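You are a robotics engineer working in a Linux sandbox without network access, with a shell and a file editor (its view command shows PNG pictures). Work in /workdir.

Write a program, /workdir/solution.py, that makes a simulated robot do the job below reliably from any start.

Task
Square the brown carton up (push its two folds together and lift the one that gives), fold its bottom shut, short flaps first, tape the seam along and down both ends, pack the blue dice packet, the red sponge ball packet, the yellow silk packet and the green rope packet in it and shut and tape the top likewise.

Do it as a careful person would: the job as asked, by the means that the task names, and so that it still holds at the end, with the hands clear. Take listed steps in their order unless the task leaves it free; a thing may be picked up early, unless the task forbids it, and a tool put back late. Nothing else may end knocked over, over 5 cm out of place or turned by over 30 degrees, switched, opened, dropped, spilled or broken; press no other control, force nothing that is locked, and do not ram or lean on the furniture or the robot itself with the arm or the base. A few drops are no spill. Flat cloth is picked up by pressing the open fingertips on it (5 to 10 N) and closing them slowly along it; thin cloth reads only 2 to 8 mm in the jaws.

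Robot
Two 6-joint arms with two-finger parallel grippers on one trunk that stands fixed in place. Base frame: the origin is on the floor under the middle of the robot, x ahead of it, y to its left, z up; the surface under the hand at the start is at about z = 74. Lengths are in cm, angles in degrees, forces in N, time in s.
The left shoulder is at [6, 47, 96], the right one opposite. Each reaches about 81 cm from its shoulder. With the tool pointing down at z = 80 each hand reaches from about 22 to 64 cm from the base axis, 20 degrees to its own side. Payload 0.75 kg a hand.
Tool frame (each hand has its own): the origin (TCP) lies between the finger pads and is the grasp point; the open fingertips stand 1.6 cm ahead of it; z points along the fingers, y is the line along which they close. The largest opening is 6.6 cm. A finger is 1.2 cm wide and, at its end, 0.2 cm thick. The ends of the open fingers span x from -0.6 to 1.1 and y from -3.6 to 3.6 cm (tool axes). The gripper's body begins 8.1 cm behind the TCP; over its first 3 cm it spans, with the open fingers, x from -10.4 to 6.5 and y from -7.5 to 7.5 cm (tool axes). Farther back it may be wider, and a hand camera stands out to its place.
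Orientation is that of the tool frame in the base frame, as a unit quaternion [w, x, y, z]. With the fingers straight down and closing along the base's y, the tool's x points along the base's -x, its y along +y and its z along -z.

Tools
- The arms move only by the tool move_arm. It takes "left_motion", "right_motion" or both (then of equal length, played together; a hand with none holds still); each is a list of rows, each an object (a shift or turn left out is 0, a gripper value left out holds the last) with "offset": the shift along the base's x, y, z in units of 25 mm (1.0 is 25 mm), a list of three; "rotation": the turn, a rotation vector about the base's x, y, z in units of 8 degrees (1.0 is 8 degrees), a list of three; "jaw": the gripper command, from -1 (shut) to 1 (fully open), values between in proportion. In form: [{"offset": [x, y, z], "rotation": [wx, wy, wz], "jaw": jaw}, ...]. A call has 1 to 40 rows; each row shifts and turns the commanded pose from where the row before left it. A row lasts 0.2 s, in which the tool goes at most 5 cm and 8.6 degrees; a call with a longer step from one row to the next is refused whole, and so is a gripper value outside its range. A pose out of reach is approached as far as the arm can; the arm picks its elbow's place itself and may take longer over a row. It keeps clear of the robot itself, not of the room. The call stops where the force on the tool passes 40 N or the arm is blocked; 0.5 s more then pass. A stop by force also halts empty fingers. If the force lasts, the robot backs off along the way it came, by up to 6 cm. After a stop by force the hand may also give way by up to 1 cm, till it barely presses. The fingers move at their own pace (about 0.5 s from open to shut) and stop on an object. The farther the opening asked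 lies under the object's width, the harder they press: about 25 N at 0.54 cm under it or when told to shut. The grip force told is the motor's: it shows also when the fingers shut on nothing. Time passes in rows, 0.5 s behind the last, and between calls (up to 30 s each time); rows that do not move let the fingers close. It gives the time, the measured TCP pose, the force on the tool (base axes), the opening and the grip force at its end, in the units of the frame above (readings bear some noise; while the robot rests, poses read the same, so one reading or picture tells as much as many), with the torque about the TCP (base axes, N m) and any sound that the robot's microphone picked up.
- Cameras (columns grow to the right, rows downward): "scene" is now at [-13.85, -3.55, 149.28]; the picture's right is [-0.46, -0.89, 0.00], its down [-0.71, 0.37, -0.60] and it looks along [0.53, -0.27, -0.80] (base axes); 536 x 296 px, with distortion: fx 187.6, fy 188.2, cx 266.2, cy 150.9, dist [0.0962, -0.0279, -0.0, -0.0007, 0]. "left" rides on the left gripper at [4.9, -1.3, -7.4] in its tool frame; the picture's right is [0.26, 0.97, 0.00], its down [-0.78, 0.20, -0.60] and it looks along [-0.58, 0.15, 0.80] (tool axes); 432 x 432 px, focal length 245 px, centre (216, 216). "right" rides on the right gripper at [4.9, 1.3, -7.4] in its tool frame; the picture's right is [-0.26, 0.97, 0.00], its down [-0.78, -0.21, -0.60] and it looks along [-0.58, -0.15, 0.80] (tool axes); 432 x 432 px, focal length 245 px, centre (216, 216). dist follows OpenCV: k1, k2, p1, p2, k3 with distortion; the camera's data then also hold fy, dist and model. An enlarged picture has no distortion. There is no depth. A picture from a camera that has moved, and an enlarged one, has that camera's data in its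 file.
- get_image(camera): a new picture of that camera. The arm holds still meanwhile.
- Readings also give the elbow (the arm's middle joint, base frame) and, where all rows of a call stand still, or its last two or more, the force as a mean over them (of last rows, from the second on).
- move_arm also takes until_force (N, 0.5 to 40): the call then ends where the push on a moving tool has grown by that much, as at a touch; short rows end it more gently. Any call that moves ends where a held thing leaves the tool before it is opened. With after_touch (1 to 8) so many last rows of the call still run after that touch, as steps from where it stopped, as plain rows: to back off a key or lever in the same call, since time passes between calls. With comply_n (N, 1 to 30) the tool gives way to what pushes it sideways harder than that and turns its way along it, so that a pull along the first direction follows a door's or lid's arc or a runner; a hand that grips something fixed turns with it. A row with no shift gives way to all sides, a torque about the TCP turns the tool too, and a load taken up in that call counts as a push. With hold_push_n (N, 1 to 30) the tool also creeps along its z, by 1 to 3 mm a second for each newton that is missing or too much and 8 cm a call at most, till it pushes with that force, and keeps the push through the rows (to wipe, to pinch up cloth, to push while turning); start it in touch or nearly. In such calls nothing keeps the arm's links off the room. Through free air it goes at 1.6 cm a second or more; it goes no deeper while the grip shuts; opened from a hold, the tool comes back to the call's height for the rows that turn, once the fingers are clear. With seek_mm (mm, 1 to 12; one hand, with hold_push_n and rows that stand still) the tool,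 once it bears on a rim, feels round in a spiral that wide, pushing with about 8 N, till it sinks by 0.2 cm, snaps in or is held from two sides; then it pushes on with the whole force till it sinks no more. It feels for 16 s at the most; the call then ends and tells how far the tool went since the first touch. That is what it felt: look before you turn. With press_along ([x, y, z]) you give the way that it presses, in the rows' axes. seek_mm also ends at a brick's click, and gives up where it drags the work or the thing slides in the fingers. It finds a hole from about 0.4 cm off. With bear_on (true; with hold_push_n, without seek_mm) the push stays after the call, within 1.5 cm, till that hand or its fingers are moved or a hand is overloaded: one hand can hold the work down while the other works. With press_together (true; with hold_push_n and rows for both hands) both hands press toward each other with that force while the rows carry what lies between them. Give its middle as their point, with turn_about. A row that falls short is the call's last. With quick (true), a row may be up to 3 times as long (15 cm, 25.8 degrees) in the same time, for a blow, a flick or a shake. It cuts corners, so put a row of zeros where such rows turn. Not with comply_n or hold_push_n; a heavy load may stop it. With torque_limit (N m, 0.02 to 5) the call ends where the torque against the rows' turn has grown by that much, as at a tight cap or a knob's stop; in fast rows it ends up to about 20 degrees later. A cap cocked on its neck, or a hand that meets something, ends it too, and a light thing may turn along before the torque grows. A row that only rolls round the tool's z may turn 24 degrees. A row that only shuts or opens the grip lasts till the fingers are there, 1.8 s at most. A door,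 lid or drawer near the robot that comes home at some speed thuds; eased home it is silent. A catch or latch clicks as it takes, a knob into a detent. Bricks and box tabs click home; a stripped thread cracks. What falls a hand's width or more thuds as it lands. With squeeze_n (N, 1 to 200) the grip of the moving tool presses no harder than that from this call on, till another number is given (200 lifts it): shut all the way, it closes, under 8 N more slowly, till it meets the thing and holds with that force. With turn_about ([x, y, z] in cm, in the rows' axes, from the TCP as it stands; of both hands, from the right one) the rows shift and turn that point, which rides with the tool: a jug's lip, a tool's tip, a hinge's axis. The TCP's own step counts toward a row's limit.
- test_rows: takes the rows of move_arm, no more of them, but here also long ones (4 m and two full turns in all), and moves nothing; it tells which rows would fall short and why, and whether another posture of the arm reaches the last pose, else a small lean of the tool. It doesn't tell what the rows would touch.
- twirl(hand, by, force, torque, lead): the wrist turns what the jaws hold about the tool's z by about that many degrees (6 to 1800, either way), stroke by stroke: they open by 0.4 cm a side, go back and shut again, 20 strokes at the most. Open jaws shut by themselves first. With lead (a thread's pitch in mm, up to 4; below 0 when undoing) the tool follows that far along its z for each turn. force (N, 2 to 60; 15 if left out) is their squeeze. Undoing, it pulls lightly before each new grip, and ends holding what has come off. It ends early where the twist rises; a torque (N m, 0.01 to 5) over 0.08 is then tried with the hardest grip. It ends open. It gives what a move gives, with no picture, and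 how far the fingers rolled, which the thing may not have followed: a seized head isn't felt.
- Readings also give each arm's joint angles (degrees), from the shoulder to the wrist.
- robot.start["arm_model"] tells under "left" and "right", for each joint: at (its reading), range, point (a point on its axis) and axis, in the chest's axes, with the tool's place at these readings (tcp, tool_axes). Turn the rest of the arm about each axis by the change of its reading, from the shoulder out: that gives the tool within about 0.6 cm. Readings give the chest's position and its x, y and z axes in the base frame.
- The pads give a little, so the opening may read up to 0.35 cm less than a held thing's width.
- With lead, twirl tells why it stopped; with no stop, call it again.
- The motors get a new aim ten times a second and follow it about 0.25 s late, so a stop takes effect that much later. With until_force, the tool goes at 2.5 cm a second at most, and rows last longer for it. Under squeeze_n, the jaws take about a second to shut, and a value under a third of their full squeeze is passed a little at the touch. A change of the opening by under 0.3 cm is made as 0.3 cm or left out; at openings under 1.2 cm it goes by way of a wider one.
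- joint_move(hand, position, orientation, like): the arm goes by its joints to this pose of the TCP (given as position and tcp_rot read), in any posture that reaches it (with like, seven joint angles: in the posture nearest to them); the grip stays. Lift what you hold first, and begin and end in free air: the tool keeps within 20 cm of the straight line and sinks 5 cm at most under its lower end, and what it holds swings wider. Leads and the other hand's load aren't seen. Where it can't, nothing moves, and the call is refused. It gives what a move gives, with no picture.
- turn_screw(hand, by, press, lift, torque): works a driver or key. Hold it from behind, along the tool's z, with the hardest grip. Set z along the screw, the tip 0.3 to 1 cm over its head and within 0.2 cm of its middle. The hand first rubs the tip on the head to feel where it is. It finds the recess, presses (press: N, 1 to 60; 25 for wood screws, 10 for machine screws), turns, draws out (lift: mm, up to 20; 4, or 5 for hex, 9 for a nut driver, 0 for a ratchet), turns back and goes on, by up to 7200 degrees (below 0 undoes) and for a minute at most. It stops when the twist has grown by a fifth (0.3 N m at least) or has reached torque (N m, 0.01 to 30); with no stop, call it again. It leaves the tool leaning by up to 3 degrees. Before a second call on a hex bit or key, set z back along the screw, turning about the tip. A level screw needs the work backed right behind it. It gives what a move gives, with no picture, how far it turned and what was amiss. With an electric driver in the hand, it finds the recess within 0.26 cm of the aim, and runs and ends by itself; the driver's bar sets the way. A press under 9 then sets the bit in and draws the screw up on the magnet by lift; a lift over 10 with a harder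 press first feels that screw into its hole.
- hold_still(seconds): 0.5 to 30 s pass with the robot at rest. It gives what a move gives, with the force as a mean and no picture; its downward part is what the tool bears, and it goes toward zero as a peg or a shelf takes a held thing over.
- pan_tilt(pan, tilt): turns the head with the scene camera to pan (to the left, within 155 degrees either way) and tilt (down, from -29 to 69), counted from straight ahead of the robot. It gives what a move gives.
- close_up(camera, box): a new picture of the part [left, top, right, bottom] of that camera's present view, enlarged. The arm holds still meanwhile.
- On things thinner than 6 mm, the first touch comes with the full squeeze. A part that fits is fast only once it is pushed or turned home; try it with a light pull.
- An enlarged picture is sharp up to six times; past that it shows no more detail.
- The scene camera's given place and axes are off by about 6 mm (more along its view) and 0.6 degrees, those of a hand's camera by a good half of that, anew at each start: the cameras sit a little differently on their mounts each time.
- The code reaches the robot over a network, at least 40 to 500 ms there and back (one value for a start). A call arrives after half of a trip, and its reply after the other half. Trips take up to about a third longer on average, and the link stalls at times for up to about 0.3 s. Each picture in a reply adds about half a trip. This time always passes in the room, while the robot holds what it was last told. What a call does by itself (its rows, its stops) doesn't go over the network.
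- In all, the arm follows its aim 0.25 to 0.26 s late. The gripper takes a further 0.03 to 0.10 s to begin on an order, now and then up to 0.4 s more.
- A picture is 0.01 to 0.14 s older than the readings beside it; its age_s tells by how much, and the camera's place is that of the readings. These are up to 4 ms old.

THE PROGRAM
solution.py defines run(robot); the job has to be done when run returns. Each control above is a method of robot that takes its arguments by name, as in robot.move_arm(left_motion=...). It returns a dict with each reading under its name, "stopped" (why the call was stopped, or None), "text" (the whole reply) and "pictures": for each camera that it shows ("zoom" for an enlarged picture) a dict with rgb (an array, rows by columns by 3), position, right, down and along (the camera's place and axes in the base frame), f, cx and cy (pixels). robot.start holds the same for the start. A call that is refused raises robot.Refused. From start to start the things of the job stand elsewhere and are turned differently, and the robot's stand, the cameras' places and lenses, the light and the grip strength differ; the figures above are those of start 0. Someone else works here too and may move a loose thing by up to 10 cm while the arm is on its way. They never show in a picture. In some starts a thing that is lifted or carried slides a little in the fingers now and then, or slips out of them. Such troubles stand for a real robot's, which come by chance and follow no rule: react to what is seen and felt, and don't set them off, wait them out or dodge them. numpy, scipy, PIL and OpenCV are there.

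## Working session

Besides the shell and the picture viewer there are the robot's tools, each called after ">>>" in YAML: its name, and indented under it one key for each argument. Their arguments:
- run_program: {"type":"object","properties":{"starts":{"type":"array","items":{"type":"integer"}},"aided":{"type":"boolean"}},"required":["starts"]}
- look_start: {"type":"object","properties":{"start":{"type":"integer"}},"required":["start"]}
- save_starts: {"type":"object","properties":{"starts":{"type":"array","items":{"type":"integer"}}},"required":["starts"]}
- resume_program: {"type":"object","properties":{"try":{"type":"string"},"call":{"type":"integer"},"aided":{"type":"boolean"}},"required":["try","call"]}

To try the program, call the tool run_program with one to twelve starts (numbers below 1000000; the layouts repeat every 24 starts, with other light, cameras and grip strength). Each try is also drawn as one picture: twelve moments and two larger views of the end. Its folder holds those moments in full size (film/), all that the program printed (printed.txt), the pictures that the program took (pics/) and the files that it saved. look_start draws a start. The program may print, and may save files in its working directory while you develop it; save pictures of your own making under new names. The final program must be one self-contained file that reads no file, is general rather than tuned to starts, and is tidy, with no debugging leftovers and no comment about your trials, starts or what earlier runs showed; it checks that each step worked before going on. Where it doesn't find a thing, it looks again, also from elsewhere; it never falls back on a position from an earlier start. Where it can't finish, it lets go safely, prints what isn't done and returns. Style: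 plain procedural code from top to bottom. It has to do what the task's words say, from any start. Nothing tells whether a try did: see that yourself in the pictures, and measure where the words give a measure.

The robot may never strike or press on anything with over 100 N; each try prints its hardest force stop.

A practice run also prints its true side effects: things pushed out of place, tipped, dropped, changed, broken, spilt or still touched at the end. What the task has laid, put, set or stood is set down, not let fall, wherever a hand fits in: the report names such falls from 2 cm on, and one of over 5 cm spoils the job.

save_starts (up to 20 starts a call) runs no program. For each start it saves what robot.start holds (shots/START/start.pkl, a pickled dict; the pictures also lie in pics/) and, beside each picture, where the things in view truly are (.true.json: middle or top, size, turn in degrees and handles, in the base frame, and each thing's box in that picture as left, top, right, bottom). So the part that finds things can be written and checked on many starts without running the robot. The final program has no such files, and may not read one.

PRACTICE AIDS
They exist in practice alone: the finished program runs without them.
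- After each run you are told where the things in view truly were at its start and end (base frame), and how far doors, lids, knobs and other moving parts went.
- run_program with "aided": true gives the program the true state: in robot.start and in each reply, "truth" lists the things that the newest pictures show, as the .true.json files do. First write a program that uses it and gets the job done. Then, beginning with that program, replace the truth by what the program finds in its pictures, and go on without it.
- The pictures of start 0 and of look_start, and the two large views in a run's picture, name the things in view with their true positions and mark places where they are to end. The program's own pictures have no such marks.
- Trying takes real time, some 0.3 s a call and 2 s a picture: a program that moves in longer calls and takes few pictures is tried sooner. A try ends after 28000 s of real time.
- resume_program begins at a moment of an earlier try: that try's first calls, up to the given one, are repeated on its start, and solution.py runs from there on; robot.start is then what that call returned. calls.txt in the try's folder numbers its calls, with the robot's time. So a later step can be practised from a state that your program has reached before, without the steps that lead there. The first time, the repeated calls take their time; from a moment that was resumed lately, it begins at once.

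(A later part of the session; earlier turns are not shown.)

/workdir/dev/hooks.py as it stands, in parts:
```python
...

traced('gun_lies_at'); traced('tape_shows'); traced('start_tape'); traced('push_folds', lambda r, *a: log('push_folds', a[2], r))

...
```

```bash
cd /workdir && cat src/10_base.py
```

```text
import cv2
import numpy as np
from scipy import ndimage
from scipy.optimize import least_squares
from scipy.spatial.transform import Rotation

# Lengths are in cm and angles in degrees, in the base frame.
TABLE = 74.0
HANDS = ('left', 'right')
SIDE = {'left': 1, 'right': -1}
Z = np.array([0.0, 0.0, 1.0])
FLAT = np.array([1.0, 1.0, 0.0])
TIPS = np.array([0.35, 0.0, 1.6])

# What is known about this run: readings, aims, calibration and where things are.
S = {}


class Trouble(Exception):
    """A step that did not work and that trying again did not mend."""


# ---------------------------------------------------------------- geometry

def vec(*a):
    return np.array(a, float)


def sind(a):
    return np.sin(np.radians(a))


def cosd(a):
    return np.cos(np.radians(a))


def norm(v):
    return float(np.linalg.norm(v))


def unit(v):
    return np.asarray(v, float) / norm(v)


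def wrap(a, period=360, middle=0):
    return (a - middle + period / 2) % period - period / 2 + middle


def heading(a):
    return vec(cosd(a), sind(a), 0)


def bearing(v):
    return float(np.degrees(np.arctan2(v[1], v[0])))


def level(p, z):
    return vec(p[0], p[1], z)


def turned(v):
    """The matrix of a rotation vector."""
    return Rotation.from_rotvec(np.radians(v)).as_matrix()


def rot(axis, a):
    return turned(unit(axis) * a)


def rotvec(R):
    return np.degrees(Rotation.from_matrix(R).as_rotvec())


def tilted(d, tilt, roll=0):
    """Tool axes with the fingers leaning from straight down toward the level direction d."""
    y = np.cross(Z, d)
    z = d * sind(tilt) - Z * cosd(tilt)
    return np.column_stack([np.cross(y, z), y, z]) @ rot(Z, roll)


def pointing(z, x):
    """Tool axes with the fingers along z and the tool's x as near to x as can be."""
    x = unit(x - z * (x @ z))
    return np.column_stack([x, np.cross(z, x), z])


def finger_back(s):
    """The point s cm up the fingers' edge on the side of the camera's mount, in tool axes."""
    return vec(-0.14 - 0.35 * s, 0, 1.6 - 0.94 * s)


def finger_front(s):
    """The same on the side of the hand's camera."""
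    return vec(0.85 + 0.19 * s, 0, 1.6 - 0.98 * s)


def tool_at(place, R, point=TIPS):
    """The pose that puts a point of the tool, by default the fingertips, at a place."""
    return place - R @ np.asarray(point, float), R


# ---------------------------------------------------------------- the arms

def shoulder(h):
    return vec(6, 47 * SIDE[h], 96)


def forward(h, q):
    """The tool's pose at six joint angles."""
    y = vec(0, 1, 0)
    upper = turned(Z * q[0]) @ turned(y * q[1])
    fore = upper @ turned(y * q[2])
    R = fore @ turned(Z * q[3]) @ turned(y * q[4]) @ turned(Z * q[5])
    return shoulder(h) + upper @ vec(5.96, 0, 30) + fore[:, 2] * 30 + R[:, 2] * 19.97, R


def stretch(h, p, R):
    """How far the wrist lies from the shoulder; the arm is straight at about 60."""
    return norm(p - R[:, 2] * 19.97 - shoulder(h))


def inverse(h, p, R):
    """The joint angles for a pose, with the wrist bent the way it is now."""
    w = p - R[:, 2] * 19.97 - shoulder(h)
    upper, fore, crook = np.hypot(5.96, 30), 30.0, np.arctan2(5.96, 30)
    d = min(norm(w), upper + fore - 1e-6)
    q0 = np.arctan2(w[1], w[0])
    q1 = np.arctan2(np.hypot(w[0], w[1]), w[2]) - crook
    q1 -= np.arccos((upper ** 2 + d * d - fore ** 2) / (2 * upper * d))
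    q2 = np.arccos((d * d - upper ** 2 - fore ** 2) / (2 * upper * fore)) + crook
    M = Rotation.from_euler('ZY', [q0, q1 + q2]).as_matrix().T @ R
    q = np.degrees([q0, q1, q2, np.arctan2(M[1, 2], M[0, 2]),
                    np.arccos(np.clip(M[2, 2], -1, 1)), np.arctan2(M[2, 1], -M[2, 0])])
    if S['reply'][h + '_joint angles'][5] < 0:
        q[3:] = wrap(q[3] + 180), -q[4], wrap(q[5] + 180)
    return q


def corrected(h, p, R, sign):
    """Takes a pose as read to the true one (sign 1) or back (sign -1)."""
    q = inverse(h, p, R)
    p0, R0 = forward(h, q)
    p1, R1 = forward(h, q + sign * S['offsets'][h])
    return p + p1 - p0, R1 @ R0.T @ R


def strain(h, p, R):
    """Above 0 where a pose comes close to the end of the arm's reach or of a joint."""
    q, d = inverse(h, p, R), stretch(h, p, R)
    return max(d - 57, 25 - d, (q[1] - 64) / 2.5, (abs(q[3]) - 160) / 3, (q[4] - 115) / 3, (abs(q[5]) - 165) / 3)


def easiest(h, options, poses):
    """The first option whose poses lie well within a hand's reach, or else the one nearest to that."""
    return min(options, key=lambda option: max(0, *[strain(h, *w[:2]) for w in poses(option)]))


def in_reach(h, p, R):
    out = p - R[:, 2] * 19.97 - shoulder(h)
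    return p - unit(out) * max(0, norm(out) - 59.5), R


def call(name, **args):
    reply = getattr(S['robot'], name)(**args)
    if 'left_position' in reply:
        S['reply'] = reply
    return reply


def reading(h):
    w, x, y, z = S['reply'][h + '_tcp_rot']
    return np.array(S['reply'][h + '_position'], float), Rotation.from_quat([x, y, z, w]).as_matrix()


def pose(h):
    return corrected(h, *reading(h), 1)


def aim(h):
    return corrected(h, *S['aim'][h], 1)


def gap(h):
    return S['reply'][h + '_finger_gap']


def force(h):
    return vec(*S['reply'][h + '_wrist_force'])


def heard(sound):
    return any(line.startswith('heard') and sound in line for line in S['reply']['text'].splitlines())


def move(left=None, right=None, step=3.0, turn=7.0, still=0, **options):
    """Runs each hand through its waypoints (place, axes[, opening]). False if it was stopped."""
    ways = {h: [w] if isinstance(w, tuple) else list(w) for h, w in zip(HANDS, (left, right)) if w}
    rows = {h: [] for h in ways}
    at = {h: S['aim'][h] for h in ways}
    for k in range(max(map(len, ways.values()))):
        points = {h: w[min(k, len(w) - 1)] for h, w in ways.items()}
        to = {h: in_reach(h, *corrected(h, w[0], w[1], -1)) for h, w in points.items()}
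        legs = {h: (to[h][0] - at[h][0], rotvec(to[h][1] @ at[h][1].T)) for h in ways}
        n = int(np.ceil(max(max(norm(d) / step, norm(w) / turn, 0.5) for d, w in legs.values())))
        for h, (d, w) in legs.items():
            row = {'offset': (d / n / 2.5).tolist(), 'rotation': (w / n / 8).tolist()}
            if len(points[h]) > 2:
                row['jaw'] = float(np.clip(points[h][2] / 3.3 - 1, -1, 1))
            rows[h] += [row] * n
        at = to
    rows = {h: r + [{'offset': [0, 0, 0]}] * still for h, r in rows.items()}
    for first in range(0, len(rows[next(iter(rows))]), 40):
        reply = call('move_arm', **{h + '_motion': r[first:first + 40] for h, r in rows.items()}, **options)
        short = [h for h in ways if reply['stopped'] or h + ' hand out of reach' in reply['text']]
        if short:
            break
    for h in ways:
        S['aim'][h] = reading(h) if h in short else at[h]
    if 'hold_push_n' in options:
        S['crept'] |= set(ways)
    return not short


def shift(left=None, right=None, **options):
    shifts = {h: d for h, d in zip(HANDS, (left, right)) if d is not None}
    return move(**{h: (aim(h)[0] + d, aim(h)[1]) for h, d in shifts.items()}, **options)


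def jaws(h, opening, still=3, **options):
    return move(**{h: aim(h) + (opening,)}, still=still, **options)


def between(h, a, b, t):
    """The pose part of the way from a to b, with the wrist's roll kept inside its range."""
    p = a[0] + (b[0] - a[0]) * t
    axis = np.cross(a[1][:, 2], b[1][:, 2])
    angle = np.degrees(np.arctan2(norm(axis), a[1][:, 2] @ b[1][:, 2]))
    R = rot(axis, angle * t) @ a[1] if angle > 0.01 else a[1]
    roll = inverse(h, *a[:2])[5] * (1 - t) + inverse(h, *b[:2])[5] * t
    return p, R @ rot(Z, roll - inverse(h, p, R)[5])


def travel(left=None, right=None, step=4.0, turn=8.0, **options):
    """Like move, for long ways through free air."""
    ways = {}
    for h, way in zip(HANDS, (left, right)):
        if way:
            ways[h], a = [], aim(h)
            for b in [way] if isinstance(way, tuple) else way:
                ways[h] += [between(h, a, b, t) + b[2:] for t in np.linspace(0, 1, 7)[1:]]
                a = b
    return move(**ways, step=step, turn=turn, **options)


def follow(left=None, right=None, point=(0, 0, 0), mask=1, gain=0.7, cap=4.0, lagging=False, **options):
    """Takes waypoints one call at a time, and adds to each what a point of the tool has lagged so far."""
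    ways = {h: w for h, w in zip(HANDS, (left, right)) if w}
    lag = {h: (aim(h)[0] - pose(h)[0]) * lagging for h in ways}
    for points in zip(*ways.values()):
        if not move(**{h: (w[0] + lag[h],) + w[1:] for h, w in zip(ways, points)}, **options):
            return False
        for h, w in zip(ways, points):
            p, R = pose(h)
            lag[h] = lag[h] + gain * mask * (w[0] - p + (w[1] - R) @ point)
            lag[h] *= min(1, cap / max(norm(lag[h]), 1e-6))
    return True


def come_down(height=4.0, point=(0, 0, 0), **goals):
    """Lowers hands onto their poses from above, all in one direction so that friction stays the same."""
    ways = {h: [(g[0] + Z * height * k,) + g[1:] for k in (1, 0.5, 0.15, 0)] for h, g in goals.items()}
    return follow(**ways, point=point, gain=0.8, step=1.2, still=1)


def raised(goal, height):
    return (goal[0] + Z * height,) + goal[1:]


def relax(*hands):
    """Takes the push out of hands that bear on something."""
    move(**{h: pose(h) for h in hands}, step=1)


def bear_down(h, push):
    """Has a hand that rests on something press it down, and keep pressing while the other one works."""
    move(**{h: aim(h)}, hold_push_n=push, press_along=[0, 0, -1], bear_on=True, still=20)


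def let_up(h):
    shift(**{h: Z * 7}, step=1)
    reset_aim(h)


def touch_down(h, depth, push):
    """Lowers a hand till it meets something. Friction can stop it early, so it has to stop twice in one place."""
    goal, last = raised(aim(h), -depth), None
    for _ in range(7):
        if move(**{h: goal}, step=0.4, until_force=push):
            return False
        if last is not None and norm(pose(h)[0] - last) < 0.15:
            break
        last = pose(h)[0]
    return True


def parked(h):
    return vec(27, 50 * SIDE[h], 104), tilted(heading(0), 0), 6.6


def reset_aim(h):
    """Sets a hand's aim anew in free air, as pressing with a set force shifts it by an unknown way."""
    if h in S['crept']:
        p, R = S['aim'][h]
        x, y, z, w = Rotation.from_matrix(R).as_quat().tolist()
        call('joint_move', hand=h, position=p.tolist(), orientation=[w, x, y, z],
             like=list(S['reply'][h + '_joint angles']))
        S['crept'].remove(h)


def park(*hands):
    """Takes empty hands up and out of the camera's view."""
    up = {h: Z * (103 - pose(h)[0][2]) for h in hands if pose(h)[0][2] < 100}
    if up:
        shift(**up)
    if hands:
        travel(**{h: parked(h) for h in hands})
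    for h in hands:
        reset_aim(h)


# ---------------------------------------------------------------- the cameras

def camera(picture, error):
    """A scene picture's camera with its error of place and turn taken out."""
    axes = np.column_stack([picture['right'], picture['down'], picture['along']])
    return dict(picture, place=picture['position'] + error[:3], axes=turned(error[3:]) @ axes)


def project(cam, points):
    d = (np.asarray(points, float) - cam['place']) @ cam['axes']
    xy = d[..., :2] / d[..., 2:]
    if 'dist' in cam:
        r2 = (xy ** 2).sum(-1, keepdims=True)
        xy = xy * (1 + cam['dist'][0] * r2 + cam['dist'][1] * r2 ** 2)
    return xy * vec(cam['f'], cam.get('fy', cam['f'])) + vec(cam['cx'], cam['cy'])


def look_at(place, half):
    """An enlarged scene picture that shows about half cm above and below a place."""
    cam = camera(S['scene'], S['lens'])
    rows, columns = cam['rgb'].shape[:2]
    r = half * cam['f'] / norm(place - cam['place']) * vec(columns / rows, 1)
    middle = np.clip(project(cam, place), r, vec(columns, rows) - r)
    box = [int(round(v)) for v in (*(middle - r), *(middle + r))]
    return camera(call('close_up', camera='scene', box=box)['pictures']['zoom'], S['lens'])


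def hand_view(h):
    """A picture from a hand's camera, placed by where that hand truly is."""
    picture = call('get_image', camera=h)['pictures'][h]
    (p, R), (q, Q) = reading(h), pose(h)
    axes = np.column_stack([picture['right'], picture['down'], picture['along']])
    return dict(picture, place=q + Q @ R.T @ (picture['position'] - p), axes=Q @ R.T @ axes)
```

```bash
cd /workdir && cat src/60_box.py src/70_tape.py
```

```text
# ---------------------------------------------------------------- handling the box

# Headings of the box's length: across the robot for the short flaps and for packing, away from it for the rest.
ACROSS, AWAY = -86.0, -10.0
BOX_HALF = vec(11.4, 7.8)


def box_axes():
    """The middle of the box's rim, the direction of its length and the one across it."""
    u = heading(S['box']['yaw'])
    return S['box']['rim'], u, np.cross(Z, u)


def work_place(yaw):
    """Where the box stands clear of the tray and as near as can be to the middle of both hands' reach."""
    def cost(p):
        faults = [2.5 - clearance(S['tray'], p, yaw, BOX_HALF),
                  S['edge'] - outline(p, yaw, (-11.4, 11.4), (-7.8, 7.8))[:, 0].min()]
        return np.maximum(faults, 0).sum() + 0.05 * norm(p - vec(40.5, -13.5, 0))

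    return min((vec(x, y, 0) for x in np.arange(38, 44, 0.5) for y in np.arange(-26, -12, 0.5)), key=cost)


def raise_tube():
    """Takes the lying tube by its upper bottom flap and stands it on its top flaps."""
    middle, u, w = box_axes()
    middle, goal = level(middle, TABLE + 7.85), work_place(ACROSS)

    def hold(angle, along, lift=2.5):
        t = angle / 90
        B = rot(Z, wrap(ACROSS - S['box']['yaw']) * t ** 3) @ rot(-u, angle)
        place = middle + (goal - middle) * vec(t, t ** 3, 0)
        place[2] = TABLE + 12.45 * sind(angle) + 7.85 * cosd(angle) + lift * min(1, 2 * t)
        return place + B @ (u * along - w * 10.8 + Z * 7.65), B @ rot(-u, max(0, 22 - angle)) @ pointing(w, u)

    along = min(np.arange(-6, 3.1), key=lambda k: abs(k) / 4 + max(0, *[strain('right', *hold(a, k)) + 1 for a in (0, 90)]))
    p, R = hold(0, along)
    travel(right=[(p + Z * 18 - w * 3, hold(60, along)[1], 6.6), (p - w * 5.5 + Z * 4, R)])
    follow(right=[(p - w * k + Z * k * 0.37, R) for k in (5, 4, 2, 0)], step=1, still=1)
    jaws('right', 0, 5)
    move(right=[hold(a, along) for a in range(10, 91, 10)], step=1.5, turn=5)
    DBG('up')
    follow(right=[hold(90, along, lift) for lift in (2.5, 2.5, 1.3, 0.2)], mask=FLAT, step=0.6, still=1)
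    DBG('down')
    jaws('right', 4)
    shift(right=Z * 6)
    park('right')
    return dict(S['box'], rim=level(goal, RIM_UPSIDE_DOWN), yaw=ACROSS, lying=False)


def stand_up():
    for _ in range(3):
        S['box'] = insist('the opened carton', likeliest_box, raise_tube(), S['box'])
        if not S['box']['lying']:
            return
    raise Trouble('the carton does not stay on its end')


def move_box(goal, goal_yaw, lift, true_up=0.0):
    """Takes the standing box by its right-hand long flap to a place and a heading, and slides that side on by true_up."""
    rim, u, w = box_axes()
    turn = wrap(goal_yaw - S['box']['yaw'])
    flare = max(0, -S['box']['flaps'][3])
    out, up = (Z * cosd(a) - w * sind(a) for a in (flare, min(flare, 15)))
    hinge = -heading(S['box']['yaw'] + 90 - S['box']['skew']) * 7.65

    def held(t, height, side):
        B = rot(Z, turn * t)
        return rim + (goal - rim) * FLAT * t + B @ (hinge + up * 6.2) + Z * height, B @ pointing(-up, u * side)

    side = easiest('right', (-1, 1), lambda k: [held(t, 0, k) for t in np.linspace(0, 1, 7)])

    def hold(t, height):
        return held(t, height, side)

    R = hold(0, 0)[1]
    travel(right=(rim + hinge + out * 11.2 + Z * 4, R, 4.5))
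    follow(right=[(rim + hinge + out * (6.2 + k), R) for k in (5, 4, 1.5, 0)], step=1, still=1)
    jaws('right', 0, 4)
    if lift:
        follow(right=[hold(t, lift) for t in (0, 0.25, 0.5, 0.75, 1, 1)] + [hold(1, lift / 2), hold(1, 0)],
               mask=FLAT, step=1, turn=5)
        DBG('carried')
    if true_up:
        shift(right=heading(goal_yaw) * true_up + Z * 0.4, step=0.4, still=2)
        DBG('trued')
    jaws('right', 4)
    relax('right')
    shift(right=rot(Z, turn) @ out * 5 + Z * 2)
    park('right')
    S['box'].update(rim=level(goal, rim[2]), yaw=goal_yaw)
    see_box()


def place_box(yaw):
    """Brings the box to the work place at a heading, and trues it up while its walls are still loose."""
    goal = work_place(yaw)
    for _ in range(5):
        box = S['box']
        loose = box['rim'][2] > RIM_UPRIGHT + 3 and box['flaps'][0] < 45
        if norm((goal - box['rim']) * FLAT) > 2 or abs(wrap(yaw - box['yaw'])) > 6:
            move_box(goal, yaw, 0.3 if S['packed'] else 3)
        elif loose and abs(box['skew']) > 4:
            move_box(box['rim'], box['yaw'], 0, 15.3 * sind(box['skew']) + 0.5 * np.sign(box['skew']))
        else:
            return


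def push_short_flaps():
    """Folds both short flaps in at once, so that the box stays put."""
    rim, u, w = box_axes()

    def at(h, tilt, angle, radius, off=0.3):
        n = SIDE[h] * heading(S['box']['yaw'] - S['box']['skew'] * np.interp(angle, (16, 48), (1, 0)))
        spot = rim - Z * 0.3 - u * SIDE[h] * 11.2 + rot(np.cross(Z, n), angle) @ (Z * radius - n * off)
        return tool_at(spot, tilted(n, tilt), finger_front(0) if angle > 50 else finger_back(0)) + (6,)

    tilts = {h: easiest(h, range(41, 54, 2), lambda t: [at(h, t, 112, 4.2)]) for h in HANDS}
    travel(**{h: at(h, tilts[h], 0, 13, 3) for h in HANDS})
    come_down(**{h: at(h, tilts[h], 0, 5.7, 1.8) for h in HANDS})
    DBG('short', tilts)
    for angles in ((0, 8, 16), (26, 37, 48), (60, 72, 84), (98, 112)):
        follow(**{h: [at(h, tilts[h], a, np.interp(a, (0, 60, 90), (5.7, 4.6, 4.2))) for a in angles] for h in HANDS},
               point=TIPS, step=0.7, turn=3)
        DBG(angles[-1])
    shift(left=Z * 6, right=Z * 6, step=1.5)
    shift(left=Z * 6 - u * 8, right=Z * 8 + u * 5)
    park(*HANDS)
    S['box']['flaps'][:2] = 62
    see_box(0, 1)


def fold_short_flaps():
    for _ in range(3):
        place_box(ACROSS)
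        push_short_flaps()
        if min(S['box']['flaps'][:2]) > 40:
            return
    raise Trouble('the short flaps do not stay folded')


def tuck(end):
    """Bends a short flap far down between the jaws, so that it springs back no higher than level."""
    rim, u, w = box_axes()
    packed = bool(S['packed'])

    def at(inside, height, jaw):
        return tool_at(rim + u * end * (11.2 - inside) + Z * height, tilted(w, 10)) + (jaw,)

    travel(right=at(1.5, 10, 6.6))
    come_down(right=at(1.5, 3, 6.6), point=TIPS)
    follow(right=[at(1.5, z, 6.6) for z in (0, -2.5, -3.6)], point=TIPS, step=0.8)
    DBG('in')
    move(right=(aim('right')[0] + u * end * 1.2, aim('right')[1], 1), step=0.3, still=6, squeeze_n=10 if packed else 200)
    DBG('tucked')
    if packed:
        call('hold_still', seconds=20)
        DBG('held')
    move(right=(aim('right')[0] - u * end * 2.5, aim('right')[1], 6), step=0.8, still=1, squeeze_n=200)
    DBG('open')
    shift(right=Z * 14, step=1.5)
    S['box']['flaps'][0 if end > 0 else 1] = 86 if packed else 96


def tuck_short_flaps():
    for attempt in range(4):
        place_box(AWAY)
        ends = [end for end, angle in zip((1, -1), S['box']['flaps']) if angle < 70 or attempt == 0]
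        if not ends:
            return
        for end in ends:
            tuck(end)
        park('right')
        see_box(0, 1)
    raise Trouble('the short flaps spring back too far')


def hold_long_flaps():
    """Holds both long flaps down with the open left hand, near their near end."""
    rim, u, _ = box_axes()

    def hold(height):
        return tool_at(rim - u * 4.5 + Z * (height + 0.2), tilted(heading(-62), 50), finger_front(0)) + (6.6,)

    travel(left=hold(9))
    follow(left=[hold(z) for z in (7, 6, 5, 4, 3, 2, 1, 0.3)], point=TIPS, gain=0.6, step=0.6)
    bear_down('left', 18)
    S['box']['flaps'][:] = 90
    S['busy'].add('left')


def push_long_flaps():
    """Folds both long flaps in at once and leaves the left hand holding them down."""
    rim, u, w = box_axes()
    axes = {'left': tilted(heading(-78), 52), 'right': tilted(w, 48)}

    def at(h, inside, height):
        return tool_at(rim + u + w * SIDE[h] * (7.6 - inside) + Z * (height + 0.2), axes[h]) + (0,)

    def both(*points):
        return {h: [at(h, *p) for p in points] for h in HANDS}

    out = -2.5 + 5 * np.tan(np.radians(min(0, *S['box']['flaps'][2:])))
    travel(**both((out - 1.5, 11)))
    come_down(**{h: at(h, out, 5) for h in HANDS}, point=TIPS)
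    DBG('long')
    for points in ([(x, 5) for x in np.arange(out + 1.5, -0.5, 1.2)] + [(0, 5), (0.8, 5), (1.6, 5)],
                   [(2.4, 4.9), (3.1, 4.5), (3.7, 3.8)], [(4.2, 3), (4.5, 2), (4.5, 1), (4.5, 0.2), (4.5, -0.3)]):
        follow(**both(*points), point=TIPS, gain=0.6, step=0.7)
        DBG(points[-1])
    shift(left=Z * 4 + w * 1.5, step=1)
    shift(left=Z * 4)
    hold_long_flaps()
    DBG('held')
    shift(right=Z * 4 - w, step=1)
    shift(right=Z * 6 - w * 8)
    park('right')


def fold_long_flaps():
    for _ in range(3):
        push_long_flaps()
        box = find_box(S['box'])
        if box and min(box['flaps'][2:]) > 82:
            S['box'] = box
            return
        let_up('left')
        park('left')
        S['busy'].clear()
        S['box']['flaps'][2:] = 50
        see_box(0, 1, 2, 3)
    raise Trouble('the long flaps do not lie flat')


def slide_box(side, turn):
    """Holds the shut box between both hands, the left one on the wall that faces side, and turns it on the table."""
    rim, yaw = S['box']['rim'], S['box']['yaw']
    half = BOX_HALF[round((side - yaw) / 90) % 2]
    stray = (rim - work_place(yaw)) * FLAT

    def at(h, t, off):
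        out = heading(side + turn * t) * SIDE[h]
        spot = level(work_place(yaw + turn * t) + stray * (1 - t), rim[2] - 3.5) + out * (half + off)
        if h == 'left':
            return tool_at(spot, tilted(heading((side + turn * t) / 3 - 101), 48)) + (0,)
        return tool_at(spot, tilted(-out, 24)) + (6.6,)

    travel(**{h: raised(at(h, 0, 2.5), 13) for h in HANDS})
    come_down(7, **{h: at(h, 0, 2.2) for h in HANDS}, point=TIPS)
    way = [(0, 1), (0, 0)] + [(t, -0.2) for t in np.linspace(0, 1, int(abs(turn) / 9) + 3)]
    DBG('beside', side, turn)
    follow(**{h: [at(h, *point) for point in way + way[-1:]] for h in HANDS}, point=TIPS, gain=0.5, cap=5,
           lagging=True, step=0.7, turn=4)
    DBG('slid')
    shift(**{h: heading(side + turn) * SIDE[h] * 4 for h in HANDS}, step=0.8)
    shift(left=Z * 12, right=Z * 12, step=2)
    park(*HANDS)
    S['box'].update(rim=level(work_place(yaw + turn), rim[2]), yaw=yaw + turn)
    see_box()


def turn_round():
    """Turns the shut box end for end, in as many grips as the left hand's reach asks for."""
    S['box']['yaw'] -= 180
    for _ in range(8):
        rest = AWAY - S['box']['yaw']
        if abs(rest) < 5 and norm((work_place(AWAY) - S['box']['rim']) * FLAT) < 2:
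            return
        side = wrap(S['box']['yaw'], 90, 95)
        slide_box(side, min(rest, 152 - side))
    if abs(AWAY - S['box']['yaw']) > 12:
        raise Trouble('I cannot turn the box round')


def turn_over():
    """Lifts the box between the open fingertips of both hands and turns it the right way up."""
    rim, u, w = box_axes()
    middle = level(rim, TABLE + 10.8)
    lag = {h: np.zeros(3) for h in HANDS}
    twist = {h: np.eye(3) for h in HANDS}

    def at(h, roll, tilt, height, off=0.0):
        return tool_at(middle + Z * height + w * SIDE[h] * (7.85 + off), tilted(-w * SIDE[h], tilt, roll * SIDE[h])) + (6.6,)

    def carry(*points):
        """Both hands have to stay on one axis and square to the walls, or the box slips."""
        for point in points:
            goals = {h: at(h, *point) for h in HANDS}
            move(**{h: (g[0] + lag[h], twist[h] @ g[1]) for h, g in goals.items()}, step=1, turn=6, still=1,
                 hold_push_n=9, press_together=True)
            for h, g in goals.items():
                p, R = pose(h)
                miss = g[0] - p
                lag[h] = np.clip(lag[h] + 0.7 * (miss - w * (miss @ w)), -5, 5)
                twist[h] = turned(0.6 * rotvec(g[1] @ R.T)) @ twist[h]
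            DBG_FLIP(point, goals)
        DBG(points[-1])

    travel(**{h: at(h, 180, 55, 17, 5) for h in HANDS})
    come_down(8, **{h: at(h, 180, 55, 0, 1.8) for h in HANDS}, point=TIPS)
    shift(left=-w * 2.3, right=w * 2.3, step=0.5, still=2)
    lag.update({h: aim(h)[0] - at(h, 180, 55, 0)[0] for h in HANDS})
    carry(*[(180, 55, 0)] * 3)
    carry((180, 64, 2.5), (180, 74, 5), (180, 83, 7.5), (180, 90, 9), (180, 90, 9))
    carry(*[(roll, 90, 9) for roll in range(200, 361, 20)])
    carry((0, 83, 6), (0, 74, 2), (0, 64, -1), (0, 56, -2.5), (0, 54, -3.8))
    shift(left=w * 5, right=-w * 5, step=0.7)
    shift(left=w * 3 + Z * 16, right=Z * 16 - w * 3, step=2)
    park(*HANDS)
    S['box'].update(rim=level(rim, RIM_UPRIGHT), flaps=np.zeros(4), skew=0.0, strip=False)
    see_box()


def spread_long_flaps():
    """Bends both long flaps outward at once, to let a hand into the box."""
    rim, u, w = box_axes()
    axes = {'left': tilted(heading(-80), 40), 'right': tilted(w, 42)}

    def at(h, angle, above=0.1):
        edge = rim + w * SIDE[h] * (7.65 + 7.4 * sind(angle)) + Z * (7.4 * cosd(angle) + above)
        return tool_at(edge, axes[h], finger_front(3)) + (0,)

    travel(**{h: at(h, -8, 6) for h in HANDS})
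    come_down(3, **{h: at(h, -8, 0.7) for h in HANDS}, point=TIPS)
    follow(**{h: [at(h, a) for a in np.linspace(0, 58, 8)] for h in HANDS}, gain=0.6, step=0.7)
    DBG('spread')
    relax(*HANDS)
    shift(left=Z * 7, right=Z * 7, step=1.5)
    park(*HANDS)
    S['box']['flaps'][2:] = -33
    see_box(2, 3)


# ---------------------------------------------------------------- taping

def gun_in_hand(swivel, slide=0.0, depth=0.0, twist=0.0):
    """The roller's middle and the gun's axes in the right tool's frame."""
    G = rot(vec(0, 1, 0), -swivel) @ rot(Z, twist) @ np.diag([1.0, -1.0, -1.0])
    return G @ (GUN_ROLLER - vec(slide - 5.6, -1.8, depth - 0.7)), G


def measure_gun():
    """Finds how the gun sits in the jaws, from its red handle and its orange tape."""
    p, R = pose('right')
    cam = look_at(p + R @ S['grip'][0] * 0.3, 17)
    maps = colours(cam['rgb'])
    clear = 1 - maps['robot']
    red, orange = (2 * maps['red'] - 1) * clear, (2 * np.maximum(maps['orange'], maps['red']) - 1) * clear
    area = (cam['f'] / norm(p - cam['place'])) ** 2
    loose = vec(20, 1, 1, 1.2)

    def score(x):
        roller, G = gun_in_hand(*x)
        handle, *tape = (p + (roller + (solid - GUN_ROLLER) @ G.T) @ R.T for solid in (GUN_HANDLE, GUN_ROLL, GUN_TAPE))
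        fit = (silhouette(cam, [handle]) * red).sum() + (silhouette(cam, tape) * orange).sum()
        return fit / area - 0.5 * norm((x - S['seat']) / loose) ** 2

    first = max((S['seat'] + vec(a, 0, 0, 0) for a in range(-25, 26, 2)), key=score)
    S['seat'], best = climb(score, first, vec(2, 0.7, 0.5, 1.5))
    S['grip'] = gun_in_hand(*S['seat'])
    return best


def roller_at(place, lean):
    """The right hand's pose with the roller at a place and the handle leaning toward the near end of the box."""
    _, u, w = box_axes()
    roller, G = S['grip']
    return tool_at(place, rot(-w, lean) @ np.column_stack([-Z, u, -w]) @ G.T, roller)


def gun_turning():
    """Poses through which the right wrist turns the hanging gun round, beside the box."""
    p = vec(38, S['box']['rim'][1] - 31, 103)
    R = tilted(heading(S['gun rest'][1]), 0, 180)
    roll = inverse('right', p, R)[5] % 360
    return [(p, R @ rot(Z, -a)) for a in np.linspace(0, roll + 90, 8)]


def gun_grip(place, yaw):
    return place + rot(Z, yaw) @ vec(-5.6, -1.8, -0.7), tilted(heading(yaw), 5, 180)


def holds_gun():
    return 1.4 < gap('right') < 2.7


def take_gun():
    """Takes the tape gun by its handle. Lifted, it swivels in the jaws till the handle bears on the hand."""
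    for _ in range(4):
        S['gun rest'] = insist('the tape gun', find_gun)
        grip = gun_grip(*S['gun rest'])
        travel(right=raised(grip, 14) + (5.3,))
        come_down(5, right=grip)
        jaws('right', 0, 6)
        DBG('gripped', at=grip[0])
        if holds_gun() and gun_lies_at(*S['gun rest']):
            shift(right=Z * 8, step=1, still=3)
            shift(right=Z * 14, step=2, still=3)
            turning = gun_turning()
            move(right=turning[0], step=2, turn=5)
            move(right=turning[1:], turn=8)
            S['seat'] = vec(38, 0, 0, 0)
            S['grip'] = gun_in_hand(*S['seat'])
            if holds_gun():
                return
            move(right=turning[::-1], turn=8)
        jaws('right', 5.6)
        relax('right')
        park('right')
    raise Trouble('I cannot take the tape gun')


def put_gun_back():
    """Sets the gun's head down first and draws the handle down after it."""
    p, R = gun_grip(*S['gun rest'])
    turning = gun_turning()
    travel(right=turning[-1], step=2, turn=5)
    reset_aim('right')
    move(right=turning[::-1], turn=8)
    way = [(p + heading(S['gun rest'][1]) * 20 * (1 - cosd(a)) + Z * (20 * sind(a) + 0.5), R) for a in (55, 45, 36, 27, 18, 9)]
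    move(right=way[0], step=2, turn=5)
    move(right=way[1:] + [(p + Z * 1.5, R)], step=1, still=2)
    move(right=(p, R), step=0.3, until_force=12)
    DBG('laid', at=p)
    jaws('right', 5.6)
    relax('right')
    shift(right=Z * 14, step=2)
    park('right')
    S['busy'].discard('right')


def roller():
    p, R = pose('right')
    return p + R @ S['grip'][0]


def roll_along(way, gain=0.6, **options):
    """Leads the roller through (place, lean, push), square to the box, and gives how often the tape ran off the roll.

    The push aims beyond a wall. In that direction the soft wrist is left to give way, which presses the roller on.
    """
    _, u, w = box_axes()
    rips = 0
    for place, lean, push in way:
        p, R = roller_at(place + u * push, lean)
        move(right=tool_at(place + u * push + S['lag'], turned(S['twist']) @ R, S['grip'][0]), step=0.6, turn=2.5, **options)
        rips += heard('rip')
        miss, askew = place - roller(), rotvec(R @ pose('right')[1].T)
        if push:
            miss = u * (u @ (p - pose('right')[0])) + w * (w @ miss) / 2 + Z * miss[2]
            askew -= w * (w @ askew)
        S['lag'] = np.clip(S['lag'] + gain * miss * (FLAT if options else 1), -4, 4)
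        S['twist'] = np.clip(S['twist'] + gain * askew, -12, 12)
        DBG_ROLL(place, lean, S['lag'])
    return rips


def hold_beside_seam():
    rim, u, w = box_axes()

    def at(height):
        return tool_at(rim + w * 5.5 + Z * (height + 0.2), tilted(heading(-75), 50), finger_front(0)) + (0,)

    let_up('left')
    follow(left=[at(z) for z in (6, 4, 3, 2, 1, 0.3)], point=TIPS, gain=0.6, step=0.8)
    bear_down('left', 10)


def lay_tape():
    """Rolls one strip from halfway down the far end up and all along the seam, and snaps it off."""
    see_box()
    rim, u, w = box_axes()
    press = {'hold_push_n': 6, 'press_along': [0, 0, -1]}

    def at(along, height, aside=0.0):
        return rim + u * along + w * aside + Z * height

    S.update(lag=np.zeros(3), twist=np.zeros(3))
    travel(right=roller_at(at(15, 4, -18), 3), step=2, turn=5)
    measure_gun()
    move(right=roller_at(at(15.5, 3), 3), step=2, still=2)
    roll_along([(at(15.5, 3), 3, 0)] * 2)
    measure_gun()
    roll_along([(at(15, z), 3, 0) for z in (0, -2.5, -4.5, -6)])

    # The roller presses hard enough once the handle levers the jaws open a little.
    unloaded = gap('right')
    for push in np.arange(-1, 4.3, 0.65):
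        roll_along([(at(12.6, -6, 0.3), 3, -push)])
        if gap('right') > unloaded + 0.1:
            break
    DBG('wall', push)
    roll_along([(at(12.6, z), 3, -push) for z in (-5, -3.8, -2.5, -1.2)])
    roll_along([(at(12.6, 0), 6, -push / 2)])
    S['lag'] -= w * (w @ S['lag']) / 2
    roll_along([(at(12.2, 1), 9, -0.2), (at(11.4, 1.6), 12, 0), (at(10.4, 1.6), 15, 0)])
    DBG('rim')
    measure_gun()
    roll_along([(at(10.2, 1.6), 15, 0)], still=10, **press)
    roll_along([(at(x, 1.6), 15, 0) for x in (8.7, 7, 5.2)], **press)
    hold_beside_seam()
    DBG('aside')
    measure_gun()
    roll_along([(at(x, 1.6), 15, 0) for x in np.linspace(2.7, -9.8, 6)], **press)
    DBG('near')
    shift(right=Z * 8, step=1)
    shift(right=Z * 5 - w * 16, step=1.5)
    reset_aim('right')
    let_up('left')
    park('left')
    S['busy'] = {'right'}
    S['box']['strip'] = True


def tape_shows():
    """Whether the tape lies all along the seam and down the near end."""
    rim, u, _ = box_axes()
    cam = look_at(rim - u * 3, 14)
    orange = colours(cam['rgb'])['orange']
    seam = np.linspace(rim + u * 10.3, rim - u * 10.8, 40) + Z * 0.2
    tail = np.linspace(rim - Z, rim - Z * 4.2, 8) - u * 11.4
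    return all((sample(orange, project(cam, points)) > 0.4).mean() > 0.9 for points in (seam, tail))


def tape_seam():
    """Tapes the flaps that the left hand holds down.

    The jaws can only press the roller on the far end, and the camera only sees the near one. So the box
    is turned round after each strip, till both ends have shown their tape.
    """
    near = far = False
    for attempt in range(8):
        if not far:
            if attempt:
                hold_long_flaps()
            take_gun()
            lay_tape()
            put_gun_back()
            see_box()
        turn_round()
        near, far = tape_shows(), near
        if near and far:
            S['box']['taped'] = True
            return
    raise Trouble('the tape does not stick all the way')
```

```bash
cd /workdir && sed -i "s/ traced('start_tape');//" dev/hooks.py && cat > mk.sh <<'E'
#!/bin/bash
cd /workdir; cat src/*.py dev/hooks.py "$@" > solution.py; (cd /tmp && python3 -c "exec(open('/workdir/solution.py').read())") && echo built
E
cat dev/x1.py dev/f4.py dev/drv.py lg.sh; ./mk.sh dev/x1.py
```

```text
def run(robot):
    autoresume(robot); D['stage']='tape'; D['at']=S['box']['rim']
    bear_down('left',18); D['dbg']=1
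    lay_tape(); put_gun_back(); see_box(); ck('turn'); D['dbg']=2; turn_round(); tape_shows()

def s_cal(): calibrate()
def s_survey(): survey()
def s_room(): make_room()
def s_square(): square_up()
def s_stand(): D['at']=level(work_place(ACROSS),86); stand_up()
def s_short(): D['at']=S['box']['rim']; fold_short_flaps()
def s_tuck(): D['at']=S['box']['rim']; tuck_short_flaps()
def s_long(): D['at']=S['box']['rim']; fold_long_flaps()
def s_tape(): D['at']=S['box']['rim']; tape_seam()
def s_flip(): D['at']=level(S['box']['rim'],87); turn_over()
def s_flare(): spread_long_flaps()
def s_pack(): pack(); tr('packet')
s_short2,s_tuck2,s_long2,s_tape2=s_short,s_tuck,s_long,s_tape
def s_home(): slide_gun(*S['gun home'])
STEPS=['cal','survey','room','square','stand','short','tuck','long','tape','flip','flare','pack','short2','tuck2','long2','tape2','home']
def run(robot):
    if robot.start['time_s']>0: name=autoresume(robot); name=RENAME.get(name,name)
    else: begin(robot); name=STEPS[0]
    try:
        for k in range(STEPS.index(name),len(STEPS)):
            n=STEPS[k]
            if n!=name: stage(n)
            if n==STOP: return
            D['stage']=n; D['dbg']=DBGS.get(n,0); globals()['s_'+n]()
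        stage('end')
    except Trouble as e: log('TROUBLE',e)
#!/bin/bash
/workdir/logs.sh "$1" "${2:-NONE}" | sed 's/  */ /g; s/\[ /[/g; s/\. / /g; s/\.\]/]/g; s/-0 /0 /g'
built
```

```bash
cd /workdir && cat src/25_seebox.py src/80_pack.py src/90_run.py
```

```text
# ---------------------------------------------------------------- finding the box

# The box is known by the middle of its rim, the heading of its length, the skew of its short walls and
# how far its four upper flaps are folded in: far short, near short, left long, right long.
RIM_UPSIDE_DOWN = TABLE + 17.6
RIM_UPRIGHT = TABLE + 10.3
SLANTS = 16


def line_maps(rgb):
    """For each slant of a line in the picture, how plainly an edge of that slant runs through each pixel."""
    maps = colours(rgb)
    layers = np.dstack([maps['light'], 2 * maps['r'], 2 * maps['b']])
    y, x = np.mgrid[-10:11, -10:11]
    steps = []
    for a in np.arange(SLANTS) * 180 / SLANTS:
        along, across = x * cosd(a) + y * sind(a), y * cosd(a) - x * sind(a)
        kernel = across * np.exp(-(along / 4.5) ** 2 / 2 - (across / 0.9) ** 2 / 2)
        steps.append(np.linalg.norm(cv2.filter2D(layers, -1, kernel / np.abs(kernel).sum()), axis=2))
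    steps = np.array(steps)
    plain = steps ** 2 / (steps ** 2 + (3 * np.median(steps)) ** 2)
    clear = 1 - cv2.dilate(cv2.medianBlur(maps['robot'], 5), np.ones((7, 7)))
    return (plain - 0.6 * ndimage.gaussian_filter(plain, (0, 7, 7)) - 0.1) * clear


def panels(box):
    """The middles and the two half sides of the four walls and the four upper flaps."""
    u, w = heading(box['yaw']), heading(box['yaw'] + 90)
    rim, up, depth = box['rim'], Z, box['rim'][2] - TABLE
    if box['lying']:
        rim, up, w, depth = level(rim - w * 5.05, TABLE + 0.2 + 7.65 * cosd(box['skew'])), -w, Z, 17.5
    v = w * cosd(box['skew']) + u * sind(box['skew'])
    out = u * cosd(box['skew']) - w * sind(box['skew'])
    hinges = rim + np.array([u * 11.2, u * -11.2, v * 7.65, v * -7.65])
    halves = np.array([v * 7.65] * 2 + [u * 11.2] * 2)
    flaps = 3.7 * (np.outer(cosd(box['flaps']), up) - sind(box['flaps'])[:, None] * [out, -out, w, -w])
    if box.get('strip'):
        flaps[2:] *= 0.71
    return (np.vstack([hinges - up * depth / 2, hinges + flaps - np.outer((0.35, 0.35, 0, 0), up)]),
            np.vstack([halves, halves * 0.975]), np.vstack([[up * depth / 2] * 4, flaps]))


def box_edges(cam, box):
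    """Points along the edges of the box that a camera sees, their slant in the picture and their weight."""
    middles, a, b = panels(box)
    t = np.linspace(-0.9, 0.9, 10)[:, None, None]
    points = np.array([middles + a + b * t, middles - a + b * t, middles + b + a * t, middles - b + a * t])
    steps = np.diff(project(cam, points[:, [0, -1]]), axis=1) / 9
    weights = np.ones((4, 10, 8)) * np.linalg.norm(steps, axis=-1)
    weights[:2, :, :4] *= 0.5
    weights[2, :, :4] *= np.minimum(1, 0.1 + np.abs(box['flaps']) / 45)
    weights[3, :, 4:] = 0
    weights[..., 4:6] *= min(box['flaps'][2:]) < 75
    slants = np.round(np.arctan2(steps[..., 1], steps[..., 0]) * SLANTS / np.pi).astype(int) % SLANTS
    rays, normals = points.reshape(-1, 3) - cam['place'], np.cross(a, b)
    reach = ((middles - cam['place']) * normals).sum(1) / (rays @ normals.T + 1e-9)
    hidden = reach < 0.997
    for side in (a, b):
        hidden &= np.abs(reach * (rays @ side.T) - ((middles - cam['place']) * side).sum(1)) < (side ** 2).sum(1)
    shown = ~hidden.any(1) & (weights.ravel() > 0)
    return points.reshape(-1, 3)[shown], np.repeat(slants, 10, axis=1).ravel()[shown], weights.ravel()[shown]


def fit_box(cam, expected, reach, turn, bent):
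    """The box that explains a picture best within a reach and a turn of the expected one, and how well.

    bent lists the flaps that may stand far from their expected angle.
    """
    sharp = line_maps(cam['rgb'])
    soft = ndimage.gaussian_filter(sharp, (0, 1.6, 1.6))
    scale = 100 * cam['f'] / norm(expected['rim'] - cam['place'])
    shut = min(expected['flaps'][2:]) > 75
    doubt = vec(6, 6, 20, 3 if expected['taped'] else 15, *[25 if k in bent else 4 for k in range(4)])

    def changed(x):
        return dict(expected, rim=expected['rim'] + level(x, 0), yaw=expected['yaw'] + x[2],
                    skew=expected['skew'] + x[3], flaps=expected['flaps'] + x[4:] * [not shut, not shut, 1, 1])

    def score(x, lines=soft):
        points, slants, weights = box_edges(cam, changed(x))
        uv = project(cam, points)
        fit = ndimage.map_coordinates(lines, [slants, uv[:, 1], uv[:, 0]], order=1) @ weights
        return fit / scale - 0.02 * np.log1p((x / doubt) ** 2).sum()

    shifts = np.array([(x, y, 0) for x in np.arange(-reach, reach + 0.1, 0.6) for y in np.arange(-reach, reach + 0.1, 0.5)])
    rough = []
    for yaw in np.arange(-turn, turn + 1, 3):
        for skew in [0] if expected['taped'] or shut else range(-20, 21, 4):
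            x = vec(0, 0, yaw, skew - expected['skew'], 0, 0, 0, 0)
            points, slants, weights = box_edges(cam, changed(x))
            uv = np.clip(np.round(project(cam, points + shifts[:, None])).astype(int), 0, np.array(soft.shape[:0:-1]) - 1)
            x[:2] = shifts[(soft[slants, uv[..., 1], uv[..., 0]] @ weights).argmax(), :2]
            rough.append(x)
    fits = []
    for x in sorted(rough, key=score)[-5:]:
        for k in range(4, 8):
            angles = np.arange(-60, 121, 4) - expected['flaps'][k - 4]
            x = max((np.r_[x[:k], a, x[k + 1:]] for a in [0, *angles]), key=score)
        x, _ = climb(score, x, vec(0.5, 0.5, 2, 3, 4, 4, 4, 4), 2)
        fits.append(climb(lambda x: score(x, sharp), x, vec(0.25, 0.25, 1, 1.5, 3, 3, 3, 3), 3))
    x, fit = max(fits, key=lambda f: f[1])
    return changed(x), fit


def find_box(box, bent=()):
    """The box as the scene camera shows it, if it is in about the given state; else None."""
    for turn in (15, 9, 9):
        cam = look_at(level(box['rim'], box['rim'][2] - 3), 22)
        found, fit = fit_box(cam, box, 10 if turn > 9 else 3, turn, bent)
        if norm(found['rim'] - box['rim']) < 5 and abs(found['yaw'] - box['yaw']) < turn - 2:
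            break
        box = dict(box, rim=found['rim'], yaw=found['yaw'])
    return dict(found, fit=fit) if fit > (0.33 if min(box['flaps'][2:]) > 75 else 0.5) else None


def likeliest_box(*states):
    """The box in the first of some states if that fits plainly, or else in the one that fits best."""
    found = []
    for state in states:
        found += filter(None, [find_box(state)])
        if found and found[0]['fit'] > 0.7:
            break
    return max(found, key=lambda box: box['fit'], default=None)


def see_box(*bent):
    S['box'] = insist('the box as it should stand now', find_box, S['box'], bent)


# ---------------------------------------------------------------- packing

# The corner of the box that each packet goes to, along and across it. The two low ones share an end.
CORNERS = {'yellow': (1, 1), 'blue': (1, -1), 'red': (-1, 1), 'green': (-1, -1)}
BOX_FLOOR = TABLE + 0.75


def handover_place():
    """The spot beside the tray where the left hand sets packets down for the right one, and their heading there."""
    def cost(p):
        yaw = bearing(p - shoulder('left'))
        faults = [1.5 - clearance(S['tray'], p, yaw, (5.5, 4)), S['edge'] + 7 - p[0],
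                  strain('left', p, tilted(heading(yaw), 30)) / 3, strain('right', p, tilted(heading(yaw), 8)) + 1]
        return np.maximum(faults, 0).sum() - 0.05 * p[1]

    p = min((vec(x, y, TABLE + 2.5) for x in range(30, 46) for y in range(-22, 1)), key=cost)
    return level(p, TABLE), bearing(p - shoulder('left'))


def grip_height(name):
    """How far above a packet's middle the jaws take it."""
    height = PACKETS[name][2]
    return max(height - 0.9, 2.1) - height / 2


def floor_at(place):
    return TRAY_FLOOR if clearance([place], *S['tray place'], (10.5, 13.5)) < 0 else TABLE


def packet_near(h, name, place, yaw):
    """A packet as a hand's camera sees it near a place, or None."""
    cam = hand_view(h)
    place, yaw, _ = match(cam, packet_model(name), place, 4, yaw + np.arange(-30, 31, 6), 0.2)
    place, yaw, score = match(cam, packet_model(name), place, 1, yaw + np.arange(-5, 5.1, 1), 0.1)
    return (place, yaw) if score > 0.45 else None


def holds(h, name):
    return abs(gap(h) - PACKETS[name][1]) < 0.9


def pick(h, name, found, grip):
    """Looks at a packet from close by, takes it in the pose that grip gives and lifts it. True if it is held."""
    def back(k, aside=0.0):
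        p, R = grip(*found)
        return p - R[:, 2] * k + R[:, 0] * aside, R, min(6.6, PACKETS[name][1] + 1.9)

    travel(**{h: [(level(back(8)[0], 97),) + back(8)[1:], back(8, 2.5)]}, still=1)
    seen = packet_near(h, name, *found)
    if seen is None or norm(seen[0] - found[0]) > 2.5:
        return False
    found = seen
    follow(**{h: [back(k) for k in (6.5, 5.5, 4.5)]}, gain=0.8, step=1.2, still=1)
    seen = packet_near(h, name, *found)
    if seen is None or abs((seen[0] - found[0]) @ back(0)[1][:, 1]) > 0.8 or norm(seen[0] - found[0]) > 1.8:
        return False
    follow(**{h: [back(k) for k in (3, 1.2, 0)]}, gain=0.8, step=1.2, still=1, lagging=True)
    DBG('down', at=found[0], half=14)
    jaws(h, 0, 4)
    if not holds(h, name):
        jaws(h, 6.6)
    shift(**{h: Z * 3}, step=1)
    shift(**{h: Z * 7}, step=2)
    return holds(h, name)


def set_down(h, name, goal, height):
    """Lowers a held packet from a height onto its place and lets go."""
    follow(**{h: [raised(goal, z) for z in (height, height - 1.5, 3, 1.5)]}, gain=0.8, step=1.2, still=1)
    shift(**{h: Z * (goal[0] - pose(h)[0])[2]}, step=0.4, until_force=14)
    DBG('set', at=goal[0], half=20)
    jaws(h, PACKETS[name][1] + 1.1)
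    shift(**{h: -goal[1][:, 2] * 4}, step=1)


def fetch(name, found):
    """Brings a packet to the handover spot with the left hand."""
    spot, spot_yaw = S['handover']

    def taking(option, place, yaw):
        tilt, twist, lean, back = option
        yaw = wrap(yaw, 180, bearing(place - shoulder('left')))
        side = np.sign(wrap(bearing(place - shoulder('left')) - yaw))
        d = heading(yaw + side * twist)
        return place + Z * grip_height(name) - heading(yaw) * back, rot(d, side * lean) @ tilted(d, tilt)

    def leaving(option):
        height = PACKETS[name][2] / 2 + grip_height(name)
        return spot + Z * height - heading(spot_yaw) * option[3], tilted(heading(spot_yaw), option[0])

    options = [(tilt, 0, 0, 0) for tilt in range(20, 41, 4)] + [(40 + 6 * k, 15 * k, 12 * k, 2 * min(1, 2 * k)) for k in np.linspace(0.1, 1, 10)]
    option = easiest('left', options, lambda o: [taking(o, *found), leaving(o)])
    DBG('fetch', option)
    held = pick('left', name, found, lambda *packet: taking(option, *packet))
    if held:
        travel(left=raised(leaving(option), 9), step=3, turn=6)
        if holds('left', name):
            set_down('left', name, leaving(option), 7)
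    park('left')
    return held


def put_in(name, found):
    """Takes a packet with the right hand and sets it down in its corner of the box."""
    rim, u, w = box_axes()
    (along, across), (length, width, height) = CORNERS[name], PACKETS[name]
    goal = (level(rim + u * along * 3.8 + w * across * 3, BOX_FLOOR + height / 2 + grip_height(name) + 0.6),
            rot(u, across * 14) @ tilted(-along * u, -8))

    def taking(turn, place, yaw):
        d = heading(wrap(yaw, 180, turn))
        return place + Z * grip_height(name) + d * (6.15 - length / 2), tilted(d, -8)

    turn = easiest('right', (found[1], found[1] + 180), lambda t: [taking(t, *found)])
    if pick('right', name, found, lambda *packet: taking(turn, *packet)):
        shift(right=Z * (99 - aim('right')[0][2]), step=2)
        travel(right=raised(goal, 21), step=3, turn=6)
        if holds('right', name):
            set_down('right', name, goal, 11)
            shift(right=Z * 16, step=2)
            S['packed'].add(name)
    park('right')


def room_by_box(p, R):
    """How far a hand's body stays clear of the open box and its flaps."""
    body = p + block((-10.4, -2, 6.5), (-7.5, 0, 7.5), (-8.1, -11)) @ R.T
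    low = np.vstack([body[body[:, 2] < RIM_UPRIGHT + 8.5], p + R @ vec(0, 5, 0), p - R @ vec(0, 5, 0)])
    return clearance(low, S['box']['rim'], S['box']['yaw'], (11.5, 12))


def look_for_packet(name, place):
    """Finds a packet near a place, or else anywhere on the table."""
    found = find_packet(name, place, 11, floor_at(place)) or insist(
        f'the {name} packet', find_packet, name, vec(44, -5, 0), (26, 38), TABLE)
    if floor_at(found[0]) != floor_at(place):
        found = find_packet(name, found[0], 3, floor_at(found[0])) or found
    return found


def pack():
    S['handover'] = handover_place()
    move_box(vec(42, S['handover'][0][1] - 21.5, 0), ACROSS, 3)
    for name in sorted(PACKETS, key=lambda n: norm(S['packets'][n][0] - shoulder('left'))):
        place = S['packets'][name][0]
        for _ in range(8):
            if name in S['packed']:
                break
            place, yaw = look_for_packet(name, place)
            straight = place, tilted(heading(yaw), 0)
            if floor_at(place) == TABLE and strain('right', *straight) < -0.3 and room_by_box(*straight) > -1:
                put_in(name, (place, yaw))
            elif fetch(name, (place, yaw)):
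                place = S['handover'][0]
        if name not in S['packed']:
            raise Trouble(f'I cannot get the {name} packet into the box')
    see_box()


# ---------------------------------------------------------------- the job

def begin(robot):
    S.update(robot=robot, reply=robot.start, lens=np.zeros(6), offsets={h: np.zeros(6) for h in HANDS}, busy=set(),
             crept=set(), packed=set())
    S['aim'] = {h: reading(h) for h in HANDS}
    park(*HANDS)
    call('pan_tilt', pan=-15, tilt=48)
    S['scene'] = call('get_image', camera='scene')['pictures']['scene']
```

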